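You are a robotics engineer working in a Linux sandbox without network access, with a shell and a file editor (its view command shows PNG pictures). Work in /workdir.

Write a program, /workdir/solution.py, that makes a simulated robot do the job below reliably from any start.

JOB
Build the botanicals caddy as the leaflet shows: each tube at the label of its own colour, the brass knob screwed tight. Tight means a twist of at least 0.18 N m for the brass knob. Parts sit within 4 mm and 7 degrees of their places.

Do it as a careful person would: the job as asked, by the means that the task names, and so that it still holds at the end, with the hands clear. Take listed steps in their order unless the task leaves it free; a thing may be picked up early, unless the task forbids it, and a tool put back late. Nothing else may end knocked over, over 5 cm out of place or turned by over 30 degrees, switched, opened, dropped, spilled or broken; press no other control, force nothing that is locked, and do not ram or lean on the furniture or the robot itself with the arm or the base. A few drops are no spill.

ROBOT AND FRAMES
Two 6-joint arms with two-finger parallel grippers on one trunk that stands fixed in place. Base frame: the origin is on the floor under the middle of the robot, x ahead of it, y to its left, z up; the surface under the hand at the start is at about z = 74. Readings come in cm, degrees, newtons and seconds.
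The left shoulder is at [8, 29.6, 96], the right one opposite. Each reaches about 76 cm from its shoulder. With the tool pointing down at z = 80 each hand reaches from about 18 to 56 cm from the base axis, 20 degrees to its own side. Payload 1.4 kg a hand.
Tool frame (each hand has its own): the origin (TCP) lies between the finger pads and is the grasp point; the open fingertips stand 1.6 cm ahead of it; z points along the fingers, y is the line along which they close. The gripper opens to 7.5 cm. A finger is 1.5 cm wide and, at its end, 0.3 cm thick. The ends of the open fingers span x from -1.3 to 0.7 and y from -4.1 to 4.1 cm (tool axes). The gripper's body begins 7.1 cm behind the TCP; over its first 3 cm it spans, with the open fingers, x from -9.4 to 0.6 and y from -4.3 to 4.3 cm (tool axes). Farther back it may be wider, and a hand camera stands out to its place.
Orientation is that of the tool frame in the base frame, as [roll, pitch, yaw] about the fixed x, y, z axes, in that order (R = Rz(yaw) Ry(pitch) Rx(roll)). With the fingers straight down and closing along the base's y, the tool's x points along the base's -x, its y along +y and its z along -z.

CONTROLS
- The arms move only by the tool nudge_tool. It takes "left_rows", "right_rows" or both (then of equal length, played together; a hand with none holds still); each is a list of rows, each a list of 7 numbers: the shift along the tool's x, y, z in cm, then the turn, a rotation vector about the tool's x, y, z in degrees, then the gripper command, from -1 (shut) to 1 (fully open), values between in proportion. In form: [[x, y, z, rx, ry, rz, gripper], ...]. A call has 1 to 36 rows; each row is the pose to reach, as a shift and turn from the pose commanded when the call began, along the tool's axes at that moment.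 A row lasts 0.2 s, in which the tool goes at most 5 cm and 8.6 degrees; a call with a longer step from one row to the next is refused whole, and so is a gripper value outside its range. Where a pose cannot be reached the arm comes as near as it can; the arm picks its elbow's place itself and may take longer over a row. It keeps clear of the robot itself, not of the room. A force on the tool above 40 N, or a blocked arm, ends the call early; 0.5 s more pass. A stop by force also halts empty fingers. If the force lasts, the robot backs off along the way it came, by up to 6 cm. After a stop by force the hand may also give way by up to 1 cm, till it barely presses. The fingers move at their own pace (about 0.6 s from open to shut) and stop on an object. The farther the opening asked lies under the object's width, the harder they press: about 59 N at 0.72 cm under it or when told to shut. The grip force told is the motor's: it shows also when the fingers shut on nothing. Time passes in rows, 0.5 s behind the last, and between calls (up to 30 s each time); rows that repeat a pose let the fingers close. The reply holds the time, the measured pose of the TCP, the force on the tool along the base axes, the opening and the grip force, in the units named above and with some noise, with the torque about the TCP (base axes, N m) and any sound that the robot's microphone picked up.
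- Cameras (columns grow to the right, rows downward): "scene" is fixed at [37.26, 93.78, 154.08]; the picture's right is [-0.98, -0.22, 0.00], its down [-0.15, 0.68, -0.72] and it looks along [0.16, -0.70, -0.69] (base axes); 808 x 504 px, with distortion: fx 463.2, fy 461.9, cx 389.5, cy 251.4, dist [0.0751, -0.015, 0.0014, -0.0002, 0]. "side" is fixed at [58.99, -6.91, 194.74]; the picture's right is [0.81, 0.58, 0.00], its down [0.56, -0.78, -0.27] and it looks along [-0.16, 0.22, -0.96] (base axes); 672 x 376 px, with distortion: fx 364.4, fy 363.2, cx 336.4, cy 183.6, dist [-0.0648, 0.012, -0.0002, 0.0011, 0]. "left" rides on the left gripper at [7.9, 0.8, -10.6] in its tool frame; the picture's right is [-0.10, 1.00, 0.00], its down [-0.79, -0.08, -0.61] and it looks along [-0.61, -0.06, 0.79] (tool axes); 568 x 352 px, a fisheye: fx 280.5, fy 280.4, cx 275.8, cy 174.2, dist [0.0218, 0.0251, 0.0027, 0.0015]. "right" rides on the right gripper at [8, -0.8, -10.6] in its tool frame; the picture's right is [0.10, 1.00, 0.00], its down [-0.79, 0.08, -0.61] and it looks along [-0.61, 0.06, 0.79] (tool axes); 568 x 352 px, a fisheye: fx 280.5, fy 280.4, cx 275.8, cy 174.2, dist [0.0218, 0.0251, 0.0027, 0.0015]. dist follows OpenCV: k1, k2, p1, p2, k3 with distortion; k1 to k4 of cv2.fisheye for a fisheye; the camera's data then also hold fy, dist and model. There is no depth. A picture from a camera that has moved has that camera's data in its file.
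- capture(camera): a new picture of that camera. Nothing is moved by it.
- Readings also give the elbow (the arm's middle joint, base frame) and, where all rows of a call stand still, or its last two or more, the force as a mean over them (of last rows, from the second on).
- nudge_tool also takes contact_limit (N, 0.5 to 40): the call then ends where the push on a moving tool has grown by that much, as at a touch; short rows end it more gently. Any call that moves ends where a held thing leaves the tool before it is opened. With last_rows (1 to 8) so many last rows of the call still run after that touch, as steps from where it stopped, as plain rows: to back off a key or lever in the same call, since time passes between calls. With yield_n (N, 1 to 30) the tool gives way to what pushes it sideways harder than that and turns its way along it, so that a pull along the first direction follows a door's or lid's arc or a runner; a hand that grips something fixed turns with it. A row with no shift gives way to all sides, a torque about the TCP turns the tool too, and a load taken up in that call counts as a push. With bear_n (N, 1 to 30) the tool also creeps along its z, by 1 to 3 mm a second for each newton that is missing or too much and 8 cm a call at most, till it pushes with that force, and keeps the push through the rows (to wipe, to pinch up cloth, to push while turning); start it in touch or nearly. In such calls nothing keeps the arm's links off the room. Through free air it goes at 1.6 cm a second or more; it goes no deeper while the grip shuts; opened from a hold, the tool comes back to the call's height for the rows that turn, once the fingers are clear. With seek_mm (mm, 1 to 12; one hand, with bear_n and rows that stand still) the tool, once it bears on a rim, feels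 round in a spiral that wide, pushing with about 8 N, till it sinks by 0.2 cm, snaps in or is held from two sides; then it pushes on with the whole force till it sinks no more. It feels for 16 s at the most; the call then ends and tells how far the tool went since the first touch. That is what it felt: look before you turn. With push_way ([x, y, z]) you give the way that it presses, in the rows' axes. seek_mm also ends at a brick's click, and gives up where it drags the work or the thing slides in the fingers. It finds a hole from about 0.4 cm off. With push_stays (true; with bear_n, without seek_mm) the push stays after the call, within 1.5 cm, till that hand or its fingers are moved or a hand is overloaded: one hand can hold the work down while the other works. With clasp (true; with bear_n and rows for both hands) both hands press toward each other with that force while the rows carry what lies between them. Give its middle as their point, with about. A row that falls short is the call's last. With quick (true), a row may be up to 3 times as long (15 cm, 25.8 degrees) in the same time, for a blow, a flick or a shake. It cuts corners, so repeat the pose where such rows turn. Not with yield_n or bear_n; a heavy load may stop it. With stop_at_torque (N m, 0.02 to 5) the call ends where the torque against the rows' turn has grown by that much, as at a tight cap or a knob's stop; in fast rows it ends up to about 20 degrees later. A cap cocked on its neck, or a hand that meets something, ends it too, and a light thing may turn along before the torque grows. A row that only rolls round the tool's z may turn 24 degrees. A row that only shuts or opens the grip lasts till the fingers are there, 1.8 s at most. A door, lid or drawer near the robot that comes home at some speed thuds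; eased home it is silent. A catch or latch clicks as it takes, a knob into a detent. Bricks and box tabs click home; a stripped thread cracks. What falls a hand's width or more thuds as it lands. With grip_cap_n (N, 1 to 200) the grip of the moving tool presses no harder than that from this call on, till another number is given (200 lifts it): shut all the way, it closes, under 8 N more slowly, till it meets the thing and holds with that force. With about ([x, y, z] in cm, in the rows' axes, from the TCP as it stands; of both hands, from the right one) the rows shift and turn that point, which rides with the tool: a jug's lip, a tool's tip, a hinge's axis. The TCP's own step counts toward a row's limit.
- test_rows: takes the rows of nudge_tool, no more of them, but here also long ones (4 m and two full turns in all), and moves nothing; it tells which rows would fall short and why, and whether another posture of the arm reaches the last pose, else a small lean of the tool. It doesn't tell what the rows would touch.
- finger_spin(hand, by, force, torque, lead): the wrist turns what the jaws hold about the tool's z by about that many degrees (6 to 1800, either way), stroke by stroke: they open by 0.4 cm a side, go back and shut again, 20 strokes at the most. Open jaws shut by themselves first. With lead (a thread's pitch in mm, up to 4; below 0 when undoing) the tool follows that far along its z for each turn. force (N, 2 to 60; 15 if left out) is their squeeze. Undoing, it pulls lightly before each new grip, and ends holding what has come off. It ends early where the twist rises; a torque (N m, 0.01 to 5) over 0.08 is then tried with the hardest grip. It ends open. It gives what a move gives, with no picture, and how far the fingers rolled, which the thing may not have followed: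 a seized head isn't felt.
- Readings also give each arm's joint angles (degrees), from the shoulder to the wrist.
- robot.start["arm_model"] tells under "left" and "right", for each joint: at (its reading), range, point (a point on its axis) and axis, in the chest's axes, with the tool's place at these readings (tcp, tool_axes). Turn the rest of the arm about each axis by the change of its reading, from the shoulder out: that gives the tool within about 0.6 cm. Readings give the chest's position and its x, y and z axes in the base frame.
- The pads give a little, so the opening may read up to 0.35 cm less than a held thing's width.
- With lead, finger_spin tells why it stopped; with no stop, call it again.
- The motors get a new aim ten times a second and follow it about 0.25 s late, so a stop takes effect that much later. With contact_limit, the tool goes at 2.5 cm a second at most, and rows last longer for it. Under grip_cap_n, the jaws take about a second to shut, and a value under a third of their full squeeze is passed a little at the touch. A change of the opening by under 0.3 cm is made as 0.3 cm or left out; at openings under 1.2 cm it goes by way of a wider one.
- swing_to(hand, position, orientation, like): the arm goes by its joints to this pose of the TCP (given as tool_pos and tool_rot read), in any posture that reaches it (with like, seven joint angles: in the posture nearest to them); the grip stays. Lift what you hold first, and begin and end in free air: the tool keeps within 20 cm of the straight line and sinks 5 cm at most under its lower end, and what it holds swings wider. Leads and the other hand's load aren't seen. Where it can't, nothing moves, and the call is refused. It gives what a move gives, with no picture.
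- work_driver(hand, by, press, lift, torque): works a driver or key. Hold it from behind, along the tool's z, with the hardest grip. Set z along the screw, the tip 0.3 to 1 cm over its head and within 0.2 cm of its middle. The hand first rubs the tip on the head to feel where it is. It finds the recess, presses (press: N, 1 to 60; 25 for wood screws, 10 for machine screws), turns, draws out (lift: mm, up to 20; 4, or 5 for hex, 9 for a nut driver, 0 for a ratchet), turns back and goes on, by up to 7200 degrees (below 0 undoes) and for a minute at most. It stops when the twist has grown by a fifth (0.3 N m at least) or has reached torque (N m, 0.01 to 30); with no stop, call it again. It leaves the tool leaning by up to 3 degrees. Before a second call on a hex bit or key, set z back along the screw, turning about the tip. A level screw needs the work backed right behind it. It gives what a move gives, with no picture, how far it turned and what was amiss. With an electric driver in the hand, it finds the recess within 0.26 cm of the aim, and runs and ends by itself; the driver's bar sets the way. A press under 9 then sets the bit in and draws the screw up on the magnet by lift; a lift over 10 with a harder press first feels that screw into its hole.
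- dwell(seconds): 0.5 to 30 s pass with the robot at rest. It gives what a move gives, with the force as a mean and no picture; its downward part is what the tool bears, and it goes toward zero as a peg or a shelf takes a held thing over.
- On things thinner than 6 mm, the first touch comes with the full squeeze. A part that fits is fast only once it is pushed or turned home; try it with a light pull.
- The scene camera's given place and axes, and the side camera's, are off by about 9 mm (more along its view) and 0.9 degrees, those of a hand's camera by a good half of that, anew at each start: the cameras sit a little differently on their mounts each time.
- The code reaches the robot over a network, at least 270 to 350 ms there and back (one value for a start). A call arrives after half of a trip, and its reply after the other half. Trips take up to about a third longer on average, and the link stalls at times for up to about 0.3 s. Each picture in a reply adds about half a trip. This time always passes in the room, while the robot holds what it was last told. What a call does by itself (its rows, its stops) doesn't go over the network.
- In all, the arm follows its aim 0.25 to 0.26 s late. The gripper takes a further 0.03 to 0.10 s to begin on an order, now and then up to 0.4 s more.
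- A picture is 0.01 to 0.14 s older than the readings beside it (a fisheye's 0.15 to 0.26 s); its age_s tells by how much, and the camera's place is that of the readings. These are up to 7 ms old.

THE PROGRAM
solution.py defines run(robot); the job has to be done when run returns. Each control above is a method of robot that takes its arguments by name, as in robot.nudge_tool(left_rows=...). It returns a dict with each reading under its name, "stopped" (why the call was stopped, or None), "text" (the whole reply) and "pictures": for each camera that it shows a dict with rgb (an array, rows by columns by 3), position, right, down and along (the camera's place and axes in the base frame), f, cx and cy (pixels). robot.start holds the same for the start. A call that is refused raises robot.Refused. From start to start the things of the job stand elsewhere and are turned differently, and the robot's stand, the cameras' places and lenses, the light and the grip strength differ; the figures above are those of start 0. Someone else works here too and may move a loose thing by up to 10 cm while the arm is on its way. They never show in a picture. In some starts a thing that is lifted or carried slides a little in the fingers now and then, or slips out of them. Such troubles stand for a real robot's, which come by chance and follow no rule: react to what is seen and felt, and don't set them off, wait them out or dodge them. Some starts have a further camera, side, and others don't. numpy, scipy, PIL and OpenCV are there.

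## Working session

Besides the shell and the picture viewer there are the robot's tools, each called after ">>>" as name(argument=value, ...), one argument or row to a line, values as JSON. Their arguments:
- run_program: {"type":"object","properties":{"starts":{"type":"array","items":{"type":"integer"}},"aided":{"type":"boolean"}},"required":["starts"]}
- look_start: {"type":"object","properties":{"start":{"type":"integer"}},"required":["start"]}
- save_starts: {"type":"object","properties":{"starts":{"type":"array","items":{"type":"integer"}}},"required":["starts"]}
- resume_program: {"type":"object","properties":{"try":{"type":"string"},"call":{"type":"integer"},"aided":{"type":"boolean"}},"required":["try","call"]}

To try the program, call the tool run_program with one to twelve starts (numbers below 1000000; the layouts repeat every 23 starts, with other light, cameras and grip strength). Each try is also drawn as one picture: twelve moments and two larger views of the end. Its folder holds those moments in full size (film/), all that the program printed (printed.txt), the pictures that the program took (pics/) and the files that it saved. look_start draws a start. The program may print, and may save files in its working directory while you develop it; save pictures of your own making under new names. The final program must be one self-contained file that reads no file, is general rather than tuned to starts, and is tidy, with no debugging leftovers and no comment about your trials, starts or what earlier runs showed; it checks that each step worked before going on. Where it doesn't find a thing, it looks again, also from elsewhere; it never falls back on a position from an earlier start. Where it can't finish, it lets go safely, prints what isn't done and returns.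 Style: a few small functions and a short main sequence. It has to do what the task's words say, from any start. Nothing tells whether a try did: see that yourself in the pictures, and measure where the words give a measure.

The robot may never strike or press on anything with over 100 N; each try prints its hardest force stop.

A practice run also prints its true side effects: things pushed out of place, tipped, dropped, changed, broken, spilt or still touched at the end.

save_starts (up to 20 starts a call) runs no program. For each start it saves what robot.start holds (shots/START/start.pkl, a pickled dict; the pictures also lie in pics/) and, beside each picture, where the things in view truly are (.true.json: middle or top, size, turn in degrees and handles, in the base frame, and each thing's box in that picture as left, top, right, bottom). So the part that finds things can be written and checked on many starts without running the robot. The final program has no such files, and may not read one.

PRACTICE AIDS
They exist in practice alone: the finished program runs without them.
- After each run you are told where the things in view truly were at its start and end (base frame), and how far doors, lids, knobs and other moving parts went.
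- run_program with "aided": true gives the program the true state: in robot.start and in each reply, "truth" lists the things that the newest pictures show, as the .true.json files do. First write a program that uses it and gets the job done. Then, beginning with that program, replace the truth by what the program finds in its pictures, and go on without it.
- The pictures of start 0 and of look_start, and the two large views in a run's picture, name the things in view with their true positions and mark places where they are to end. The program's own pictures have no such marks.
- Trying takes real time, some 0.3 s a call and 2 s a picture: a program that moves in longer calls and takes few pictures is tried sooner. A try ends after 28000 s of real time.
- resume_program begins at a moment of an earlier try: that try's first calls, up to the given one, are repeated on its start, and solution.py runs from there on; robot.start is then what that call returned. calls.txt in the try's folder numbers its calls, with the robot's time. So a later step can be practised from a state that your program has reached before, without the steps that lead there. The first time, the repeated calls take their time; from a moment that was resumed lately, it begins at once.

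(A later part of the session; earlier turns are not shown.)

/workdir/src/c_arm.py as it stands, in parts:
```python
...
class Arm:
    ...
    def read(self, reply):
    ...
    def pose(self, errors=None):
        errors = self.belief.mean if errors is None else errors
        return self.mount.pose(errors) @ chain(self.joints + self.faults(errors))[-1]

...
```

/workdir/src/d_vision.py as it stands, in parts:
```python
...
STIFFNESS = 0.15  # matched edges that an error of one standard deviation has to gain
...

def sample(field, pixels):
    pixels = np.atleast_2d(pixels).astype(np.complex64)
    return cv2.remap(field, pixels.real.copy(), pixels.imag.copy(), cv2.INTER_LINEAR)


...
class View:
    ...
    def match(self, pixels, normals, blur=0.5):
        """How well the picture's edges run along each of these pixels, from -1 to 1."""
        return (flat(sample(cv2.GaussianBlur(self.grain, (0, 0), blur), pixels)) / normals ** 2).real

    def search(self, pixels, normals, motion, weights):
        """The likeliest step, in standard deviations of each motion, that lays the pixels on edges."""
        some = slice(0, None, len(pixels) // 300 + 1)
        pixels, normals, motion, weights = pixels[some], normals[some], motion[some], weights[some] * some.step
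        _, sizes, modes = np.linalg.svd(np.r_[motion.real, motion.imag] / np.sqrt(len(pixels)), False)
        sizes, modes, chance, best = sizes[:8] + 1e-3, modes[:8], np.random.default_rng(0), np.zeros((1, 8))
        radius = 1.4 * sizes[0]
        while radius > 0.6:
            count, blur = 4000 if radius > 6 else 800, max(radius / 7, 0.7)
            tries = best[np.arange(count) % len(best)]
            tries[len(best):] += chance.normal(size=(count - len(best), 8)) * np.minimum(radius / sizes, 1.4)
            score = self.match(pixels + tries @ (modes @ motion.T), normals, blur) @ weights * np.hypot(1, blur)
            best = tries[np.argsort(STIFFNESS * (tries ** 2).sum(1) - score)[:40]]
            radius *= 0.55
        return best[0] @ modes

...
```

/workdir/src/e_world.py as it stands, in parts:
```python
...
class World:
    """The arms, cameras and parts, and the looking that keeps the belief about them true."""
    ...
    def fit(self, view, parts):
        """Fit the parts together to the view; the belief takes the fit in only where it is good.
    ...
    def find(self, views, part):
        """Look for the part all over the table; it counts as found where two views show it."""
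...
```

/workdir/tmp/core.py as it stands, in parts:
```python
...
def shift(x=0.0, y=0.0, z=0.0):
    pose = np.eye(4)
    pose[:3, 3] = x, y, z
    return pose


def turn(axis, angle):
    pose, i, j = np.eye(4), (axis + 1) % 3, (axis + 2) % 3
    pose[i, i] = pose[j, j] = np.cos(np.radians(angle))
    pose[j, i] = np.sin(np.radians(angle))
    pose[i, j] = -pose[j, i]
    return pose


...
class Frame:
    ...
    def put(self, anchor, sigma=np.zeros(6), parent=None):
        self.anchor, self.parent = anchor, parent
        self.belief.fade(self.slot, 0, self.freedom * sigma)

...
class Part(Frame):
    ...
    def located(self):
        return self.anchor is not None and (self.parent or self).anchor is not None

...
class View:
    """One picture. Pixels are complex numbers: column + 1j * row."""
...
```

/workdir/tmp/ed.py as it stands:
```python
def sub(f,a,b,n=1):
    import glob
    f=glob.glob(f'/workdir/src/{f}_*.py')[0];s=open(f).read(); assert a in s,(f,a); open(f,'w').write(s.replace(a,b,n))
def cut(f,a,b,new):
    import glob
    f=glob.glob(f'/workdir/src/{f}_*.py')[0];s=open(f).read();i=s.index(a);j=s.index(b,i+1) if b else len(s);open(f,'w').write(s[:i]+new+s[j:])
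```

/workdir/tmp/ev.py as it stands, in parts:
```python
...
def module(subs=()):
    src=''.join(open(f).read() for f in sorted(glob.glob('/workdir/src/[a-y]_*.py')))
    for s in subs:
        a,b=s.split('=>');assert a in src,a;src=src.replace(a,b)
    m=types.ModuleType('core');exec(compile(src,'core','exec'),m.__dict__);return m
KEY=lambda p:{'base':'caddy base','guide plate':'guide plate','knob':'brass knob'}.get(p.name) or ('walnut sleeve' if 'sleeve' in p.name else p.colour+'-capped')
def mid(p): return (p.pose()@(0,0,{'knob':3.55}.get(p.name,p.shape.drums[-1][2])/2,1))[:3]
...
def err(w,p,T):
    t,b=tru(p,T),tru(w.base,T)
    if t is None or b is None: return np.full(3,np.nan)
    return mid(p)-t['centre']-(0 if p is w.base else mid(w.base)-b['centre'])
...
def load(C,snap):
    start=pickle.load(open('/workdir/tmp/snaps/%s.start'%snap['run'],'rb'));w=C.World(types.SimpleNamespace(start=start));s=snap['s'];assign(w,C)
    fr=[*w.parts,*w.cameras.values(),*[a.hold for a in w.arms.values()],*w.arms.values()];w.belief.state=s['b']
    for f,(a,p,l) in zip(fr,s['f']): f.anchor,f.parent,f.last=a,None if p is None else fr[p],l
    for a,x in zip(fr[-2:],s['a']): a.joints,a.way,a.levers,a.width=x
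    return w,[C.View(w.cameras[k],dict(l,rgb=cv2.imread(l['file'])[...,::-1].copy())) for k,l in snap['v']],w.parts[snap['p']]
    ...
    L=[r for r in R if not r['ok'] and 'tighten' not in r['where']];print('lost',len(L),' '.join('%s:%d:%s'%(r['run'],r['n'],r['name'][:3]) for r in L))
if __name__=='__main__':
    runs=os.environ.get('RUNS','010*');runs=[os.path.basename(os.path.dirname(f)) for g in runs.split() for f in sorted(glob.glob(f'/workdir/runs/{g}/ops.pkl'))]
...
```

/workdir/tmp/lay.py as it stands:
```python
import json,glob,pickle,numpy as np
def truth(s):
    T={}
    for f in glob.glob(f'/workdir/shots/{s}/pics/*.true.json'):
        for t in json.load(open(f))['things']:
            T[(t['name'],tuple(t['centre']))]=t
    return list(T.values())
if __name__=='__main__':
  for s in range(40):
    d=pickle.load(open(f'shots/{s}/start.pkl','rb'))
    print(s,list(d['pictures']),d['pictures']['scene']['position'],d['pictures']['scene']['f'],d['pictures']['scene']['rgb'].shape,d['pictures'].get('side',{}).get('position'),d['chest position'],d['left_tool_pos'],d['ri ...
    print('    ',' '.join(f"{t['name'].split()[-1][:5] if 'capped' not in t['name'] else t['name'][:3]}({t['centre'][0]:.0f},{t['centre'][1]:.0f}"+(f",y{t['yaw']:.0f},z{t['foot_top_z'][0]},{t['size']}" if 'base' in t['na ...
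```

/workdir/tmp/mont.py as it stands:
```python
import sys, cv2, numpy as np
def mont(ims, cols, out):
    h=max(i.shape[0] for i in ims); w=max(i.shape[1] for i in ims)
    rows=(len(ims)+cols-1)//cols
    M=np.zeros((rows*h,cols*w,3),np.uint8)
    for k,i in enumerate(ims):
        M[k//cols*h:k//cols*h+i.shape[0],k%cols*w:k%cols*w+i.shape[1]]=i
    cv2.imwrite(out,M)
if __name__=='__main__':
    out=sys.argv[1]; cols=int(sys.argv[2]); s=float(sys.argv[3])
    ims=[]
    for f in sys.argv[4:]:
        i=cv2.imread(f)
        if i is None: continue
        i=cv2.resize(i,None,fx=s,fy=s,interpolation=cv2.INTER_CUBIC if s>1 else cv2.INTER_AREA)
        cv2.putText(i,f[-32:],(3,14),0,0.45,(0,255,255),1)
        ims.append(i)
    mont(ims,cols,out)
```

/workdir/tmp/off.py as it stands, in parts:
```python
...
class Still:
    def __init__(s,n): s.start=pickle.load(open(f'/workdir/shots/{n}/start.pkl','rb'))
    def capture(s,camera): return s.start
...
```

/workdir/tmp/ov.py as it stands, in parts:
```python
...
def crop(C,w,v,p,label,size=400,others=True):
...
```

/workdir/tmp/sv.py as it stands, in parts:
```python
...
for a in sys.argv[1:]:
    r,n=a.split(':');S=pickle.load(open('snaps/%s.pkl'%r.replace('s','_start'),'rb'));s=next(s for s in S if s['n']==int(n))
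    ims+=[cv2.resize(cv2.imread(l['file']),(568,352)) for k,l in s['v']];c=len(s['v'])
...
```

View /workdir/tmp/a.png

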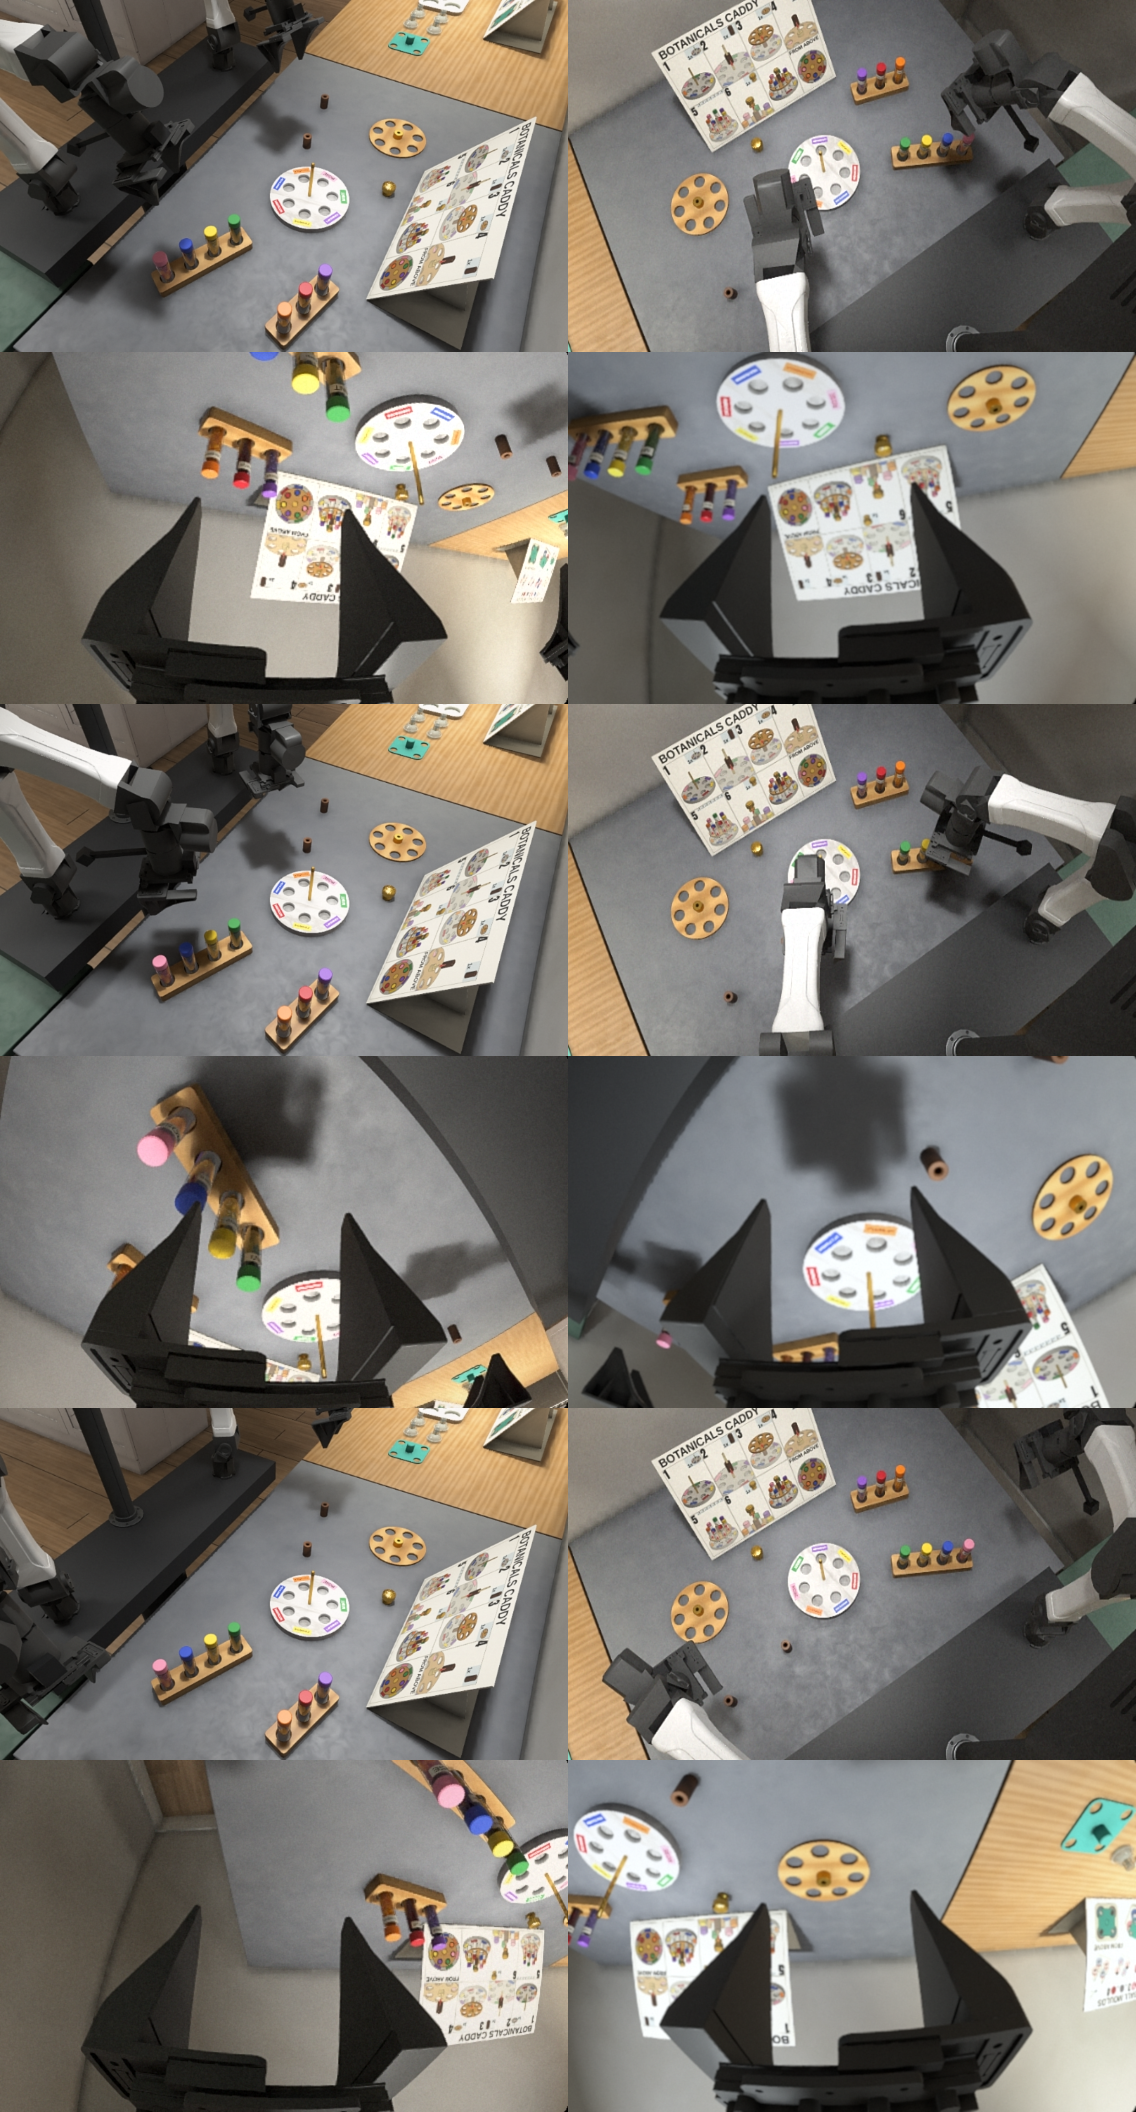

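```bash
cd /workdir/tmp; cat > c1.py <<'E'
from ev import *
from ov import crop
from mont import mont
C=module();S=pickle.load(open('snaps/019_start120.pkl','rb'));ims=[]
for s in S[:12]:
    w,V,p=load(C,s);ms=[];fit=w.fit
    def fit2(*a): m=fit(*a);ms.append('%.0f'%(100*m[0]));return m
    w.fit=fit2;w.find(V,p)
    print(s['n'],p.name,' '.join(ms),err(w,p,s['T']) if p.located() else None,*[w.belief.mean[w.cameras[k].slot] for k in ('scene','side')],w.belief.mean[w.arms['left'].mount.slot][:2])
    if p is w.base or p is w.plate: ims+=[crop(C,w,v,p,'%d'%s['n'],300) for v in V]
mont(ims,4,'a.png')
E
OMP_NUM_THREADS=1 python3 c1.py
```

```text
7 base 48 83 78 80 0 0 0 0 0 0 0 0 0 0 0 0 0 57 53 68 0 0 0 0 [-0.96  0.69 -0.01] [-0.32  0.35 -4.32  0.32  0.26  0.04] [ 0.01  0.5  -0.78 -0.63 -0.39 -0.22] [-0.15 -0.16]
40 guide plate 69 0 55 0 0 0 0 35 0 0 0 0 0 0 0 0 0 0 0 0 0 0 0 0 [ 0.38  2.07 -0.06] [-0.21 -0.77 -4.37 -0.19 -0.    0.43] [ 0.18  0.72 -0.96 -0.67 -0.34 -0.08] [-0.01 -0.11]
40 blue tube 59 0 0 0 0 49 62 44 63 0 0 0 0 0 0 0 48 0 0 0 0 0 0 0 [ 0.37 -0.27 -0.02] [ 0.06 -1.08 -4.03 -0.15 -0.04  0.38] [-0.19  0.61 -1.31 -0.88 -0.35 -0.11] [-0.11  0.3 ]
40 red tube 65 0 0 0 46 0 0 0 44 0 0 0 66 0 0 0 0 0 0 0 0 0 0 0 None [ 0.06 -1.08 -4.03 -0.15 -0.04  0.38] [-0.19  0.61 -1.31 -0.88 -0.35 -0.11] [-0.11  0.3 ]
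40 yellow tube 56 0 40 0 58 0 40 0 0 47 71 54 0 0 0 0 0 0 0 0 50 0 39 0 [-0.68 -1.17 -0.01] [ 0.33 -1.15 -4.06 -0.19 -0.05  0.3 ] [-0.32  0.55 -1.26 -0.86 -0.4  -0.16] [0.06 0.4 ]
40 purple tube 64 0 0 0 45 0 0 0 39 0 0 0 42 0 0 0 59 0 0 0 0 0 0 0 None [ 0.33 -1.15 -4.06 -0.19 -0.05  0.3 ] [-0.32  0.55 -1.26 -0.86 -0.4  -0.16] [0.06 0.4 ]
40 green tube 61 0 0 0 44 0 0 0 44 0 0 0 55 0 0 0 0 47 52 55 0 0 0 0 [ 0.34 -0.16 -0.05] [ 0.66 -1.23 -3.92 -0.17 -0.06  0.24] [-0.5   0.41 -1.3  -0.92 -0.49 -0.22] [0.2  0.63]
40 pink tube 41 0 0 0 46 0 0 0 0 40 56 0 0 38 0 0 0 0 0 0 37 0 0 0 [ 0.6  -0.34  0.  ] [ 0.88 -1.31 -3.84 -0.16 -0.07  0.2 ] [-0.41  0.39 -1.22 -0.94 -0.66 -0.26] [0.28 0.79]
40 orange tube 57 0 0 0 59 0 0 0 0 46 55 47 0 0 0 0 0 0 0 0 0 0 0 0 [ 0.55  0.21 -0.04] [ 0.94 -1.45 -3.63 -0.12 -0.13  0.09] [-0.59  0.73 -1.36 -0.89 -0.62 -0.36] [0.06 0.95]
40 sleeve 72 0 47 50 57 0 69 62 77 0 44 35 58 0 0 0 0 0 45 82 0 0 0 0 [-0.65  0.37  0.06] [ 1.14 -2.2  -3.7  -0.63 -0.25 -0.06] [-0.61  0.66 -1.32 -0.88 -0.58 -0.33] [0.08 0.95]
40 sleeve 74 38 57 66 59 0 0 0 70 0 45 38 51 0 0 0 0 0 0 0 0 0 50 73 None [ 1.14 -2.2  -3.7  -0.63 -0.25 -0.06] [-0.61  0.66 -1.32 -0.88 -0.58 -0.33] [0.08 0.95]
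40 knob 71 0 0 0 0 0 0 0 0 0 0 0 58 0 0 0 0 33 0 0 0 0 0 0 None [ 1.14 -2.2  -3.7  -0.63 -0.25 -0.06] [-0.61  0.66 -1.32 -0.88 -0.58 -0.33] [0.08 0.95]
```

View /workdir/tmp/a.png

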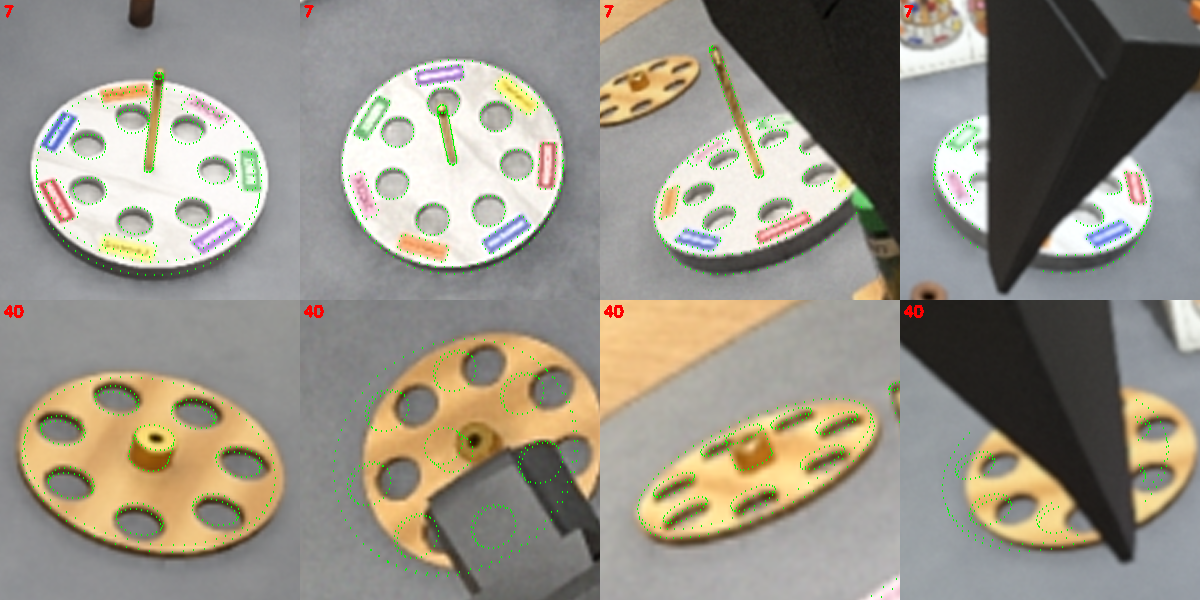

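```bash
cd /workdir/tmp; cat mk.log; ls snaps; cat > t11.py <<'E'
"""base find on saved starts and first surveys: match shares per view for variants"""
from ev import *
from lay import truth
def job(a):
    n,subs=a;C=module(subs);start=pickle.load(open(f'/workdir/shots/{n}/start.pkl','rb'));out=[]
    b=next(t for t in truth(n) if 'caddy base' in t['name']);rng=np.random.default_rng(n)
    for k in range(3):
        w=C.World(types.SimpleNamespace(start=start));v=C.View(w.cameras['scene'],start['pictures']['scene'])
        w.base.put(C.shift(*(b['centre'][:2]+rng.normal(size=2)),74)@C.turn(2,rng.uniform(0,360)),np.array((2,2,.05,.05,.05,18)))
        out.append((w.fit(v,[w.base])[0],w.belief.mean[w.cameras['scene'].slot][2]))
    return out
if __name__=='__main__':
  R=[]
  with Pool(2) as P:
    for sub in ['']+sys.argv[1:]: R.append(P.map(job,[(n,sub.split('&&') if sub else []) for n in range(40)]))
  R=np.array(R);top=R[...,0].max((0,2))
  for r in R: print('mean %.3f'%r[...,0].mean(),'bad',(r[...,0]<top[:,None]-.08).sum(),'of',r[...,0].size,'z rms %.2f'%r[...,1].std())
E
export OMP_NUM_THREADS=1; time python3 t11.py '            tries[len(best):] +==>            tries[count // 2:] *= np.sqrt(1 - np.minimum(radius / sizes / 1.4, 1) ** 2)
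            tries[len(best):] +=' '            tries[len(best):] +==>            tries[len(best):] *= np.sqrt(1 - np.minimum(radius / sizes / 1.4, 1) ** 2)
            tries[len(best):] +=' 2>&1 | tail
```

```text
[22]
019_start118.pkl
019_start118.start
019_start120.pkl
019_start120.start
019_start137.pkl
019_start137.start
mean 0.749 bad 30 of 120 z rms 1.04
mean 0.755 bad 27 of 120 z rms 0.91
mean 0.750 bad 26 of 120 z rms 0.80
real	0m24.636s
user	0m45.881s
sys	0m2.476s
```

```bash
cd /workdir/tmp; export OMP_NUM_THREADS=1; sed -i "s/'z rms %.2f'%r\[...,1\].std())/'z rms %.2f'%r[...,1].std(),np.sort((100*(top[:,None]-r[...,0])).ravel().astype(int))[::-1][:24])/" t11.py; P='            tries[len(best):] +==>            tries[len(best):] *= np.sqrt(1 - np.minimum(radius / sizes / 1.4, 1) ** 2)
            tries[len(best):] +='; time python3 t11.py "$P" "$P&&(None, 2.5, 2.0, 1.5)=>(None, 2.5, 2.5, 2.0, 2.0, 1.5, 1.5)" "$P&&radius *= 0.55=>radius *= 0.75" "$P&&radius *= 0.55=>radius *= 0.75&&(None, 2.5, 2.0, 1.5)=>(None, 4, 3, 2.5, 2.0, 1.5)" "$P&&(None, 2.5, 2.0, 1.5)=>(None, 4, 3, 2.5, 2.0, 1.5)" 2>&1 | tail
```

```text
mean 0.749 bad 30 of 120 z rms 1.04 [45 41 40 39 38 38 36 36 35 29 29 29 28 26 25 24 22 21 21 19 18 15 14 14]
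mean 0.750 bad 26 of 120 z rms 0.80 [43 40 39 38 38 37 37 37 36 36 36 35 32 29 24 24 22 22 20 20 18 14 14 12]
mean 0.767 bad 17 of 120 z rms 0.78 [40 40 40 39 38 38 37 37 37 34 33 33 30 27 21 18 12  6  5  3  2  2  1  1]
mean 0.756 bad 23 of 120 z rms 0.93 [46 45 41 41 40 39 38 38 37 36 36 30 26 24 22 18 18 16 16 12 12 11 10  6]
mean 0.786 bad 11 of 120 z rms 0.74 [42 40 40 38 37 29 29 28 26 21 10  3  2  2  1  1  1  1  1  1  1  1  1  1]
mean 0.774 bad 14 of 120 z rms 0.75 [41 40 39 38 38 38 37 37 34 33 29 26 23 18  7  6  3  2  2  1  1  1  1  1]
real	1m1.592s
user	1m56.441s
sys	0m5.028s
```

```bash
cd /workdir/tmp; python3 - <<'E'
from ed import *
if 'spread = np.minimum' not in open('/workdir/src/d_vision.py').read():
    cut('d','        sizes, modes, chance, best =','        return best[0] @ modes','''        sizes, modes, best = sizes[:8] + 1e-3, modes[:8], np.zeros((1, 8))
        radius = sizes[0]
        while radius > 0.45:
            count, blur = 3000 if radius > 4 else 600, max(radius / 5, 0.7)
            spread = np.minimum(radius / sizes, 1)
            tries = best[np.arange(count) % len(best)] * np.sqrt(1 - spread ** 4)
            tries = np.r_[best, tries + CHANCE.normal(0, 1.4 * spread, tries.shape)]
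            score = self.match(pixels + tries @ (modes @ motion.T), normals, blur) @ weights * np.hypot(1, blur)
            best = tries[np.argsort(STIFFNESS * (tries ** 2).sum(1) - score)[:40]]
            radius *= 0.65
''')
    sub('d','''

def sample(''','''CHANCE = np.random.default_rng(0)


def sample(''')
    sub('e','(None, 2.5, 2.0, 1.5)','(None, 3.5, 2.5, 2.0, 1.5)')
E
sed -n 1,9p ../src/d_vision.py; export OMP_NUM_THREADS=1; python3 t11.py 'spread ** 4=>spread ** 2' 'radius / 5=>radius / 9' 'radius / 5, 0.7)=>min(radius / 5, 1.5), 0.7)' '[:40]]=>[:150]]'; cat > c2.py <<'E'
from ev import *
from ov import crop
from mont import mont
subs=[a for a in sys.argv[1:] if '=>' in a]
def job(a):
    r,n,name=a.split(':');C=module(subs);S=pickle.load(open('snaps/%s.pkl'%r.replace('s','_start'),'rb'))
    for s in S:
        if s['n']!=int(n): continue
        w,V,p=load(C,s)
        if name not in p.name: continue
        w.find(V,p)
        if not p.located():
            t=next(t for t in s['T'] if KEY(p) in t['name']);p.put(C.shift(*t['centre']-p.middle))
        V=sorted(V,key=lambda v:norm(v.camera.pose()[:3,3]-mid(p)))[:2]
        return [crop(C,w,v,p,a,280,False) for v in V]
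with Pool(2) as P: mont(sum(P.map(job,[a for a in sys.argv[1:] if '=>' not in a],1),[]),4,'a.png')
E
python3 c2.py 019s118:{507,524,541,558,576,593}:knob 019s120:{448,492}:orange
```

```text
# ---------------------------------------------------------------- seeing

TABLE_TOP = np.arange(16, 86, 0.4)[:, None] + 1j * np.arange(-56, 68, 0.4)
STIFFNESS = 0.15  # matched edges that an error of one standard deviation has to gain
SEEN = 0.28  # the share of its edges that a part has to show
CHANCE = np.random.default_rng(0)


def sample(field, pixels):
mean 0.772 bad 15 of 120 z rms 0.82 [42 42 42 40 40 38 37 34 32 31 24 24 21 19 18  5  4  3  3  3  2  2  2  2]
mean 0.769 bad 19 of 120 z rms 0.80 [40 40 40 39 39 37 37 37 37 34 25 24 23 21 14 10 10  9  9  7  5  3  3  2]
mean 0.774 bad 18 of 120 z rms 0.79 [44 41 40 39 39 37 30 29 28 22 21 18 16 15 14 13 11  8  4  3  3  3  3  2]
mean 0.771 bad 17 of 120 z rms 0.78 [40 40 39 37 37 36 34 34 32 31 31 20 19 19 18  9  9  7  7  4  4  4  3  3]
mean 0.772 bad 15 of 120 z rms 0.76 [44 42 40 40 37 37 37 36 33 31 28 22 22 19 15  6  5  4  3  3  3  2  2  2]
```

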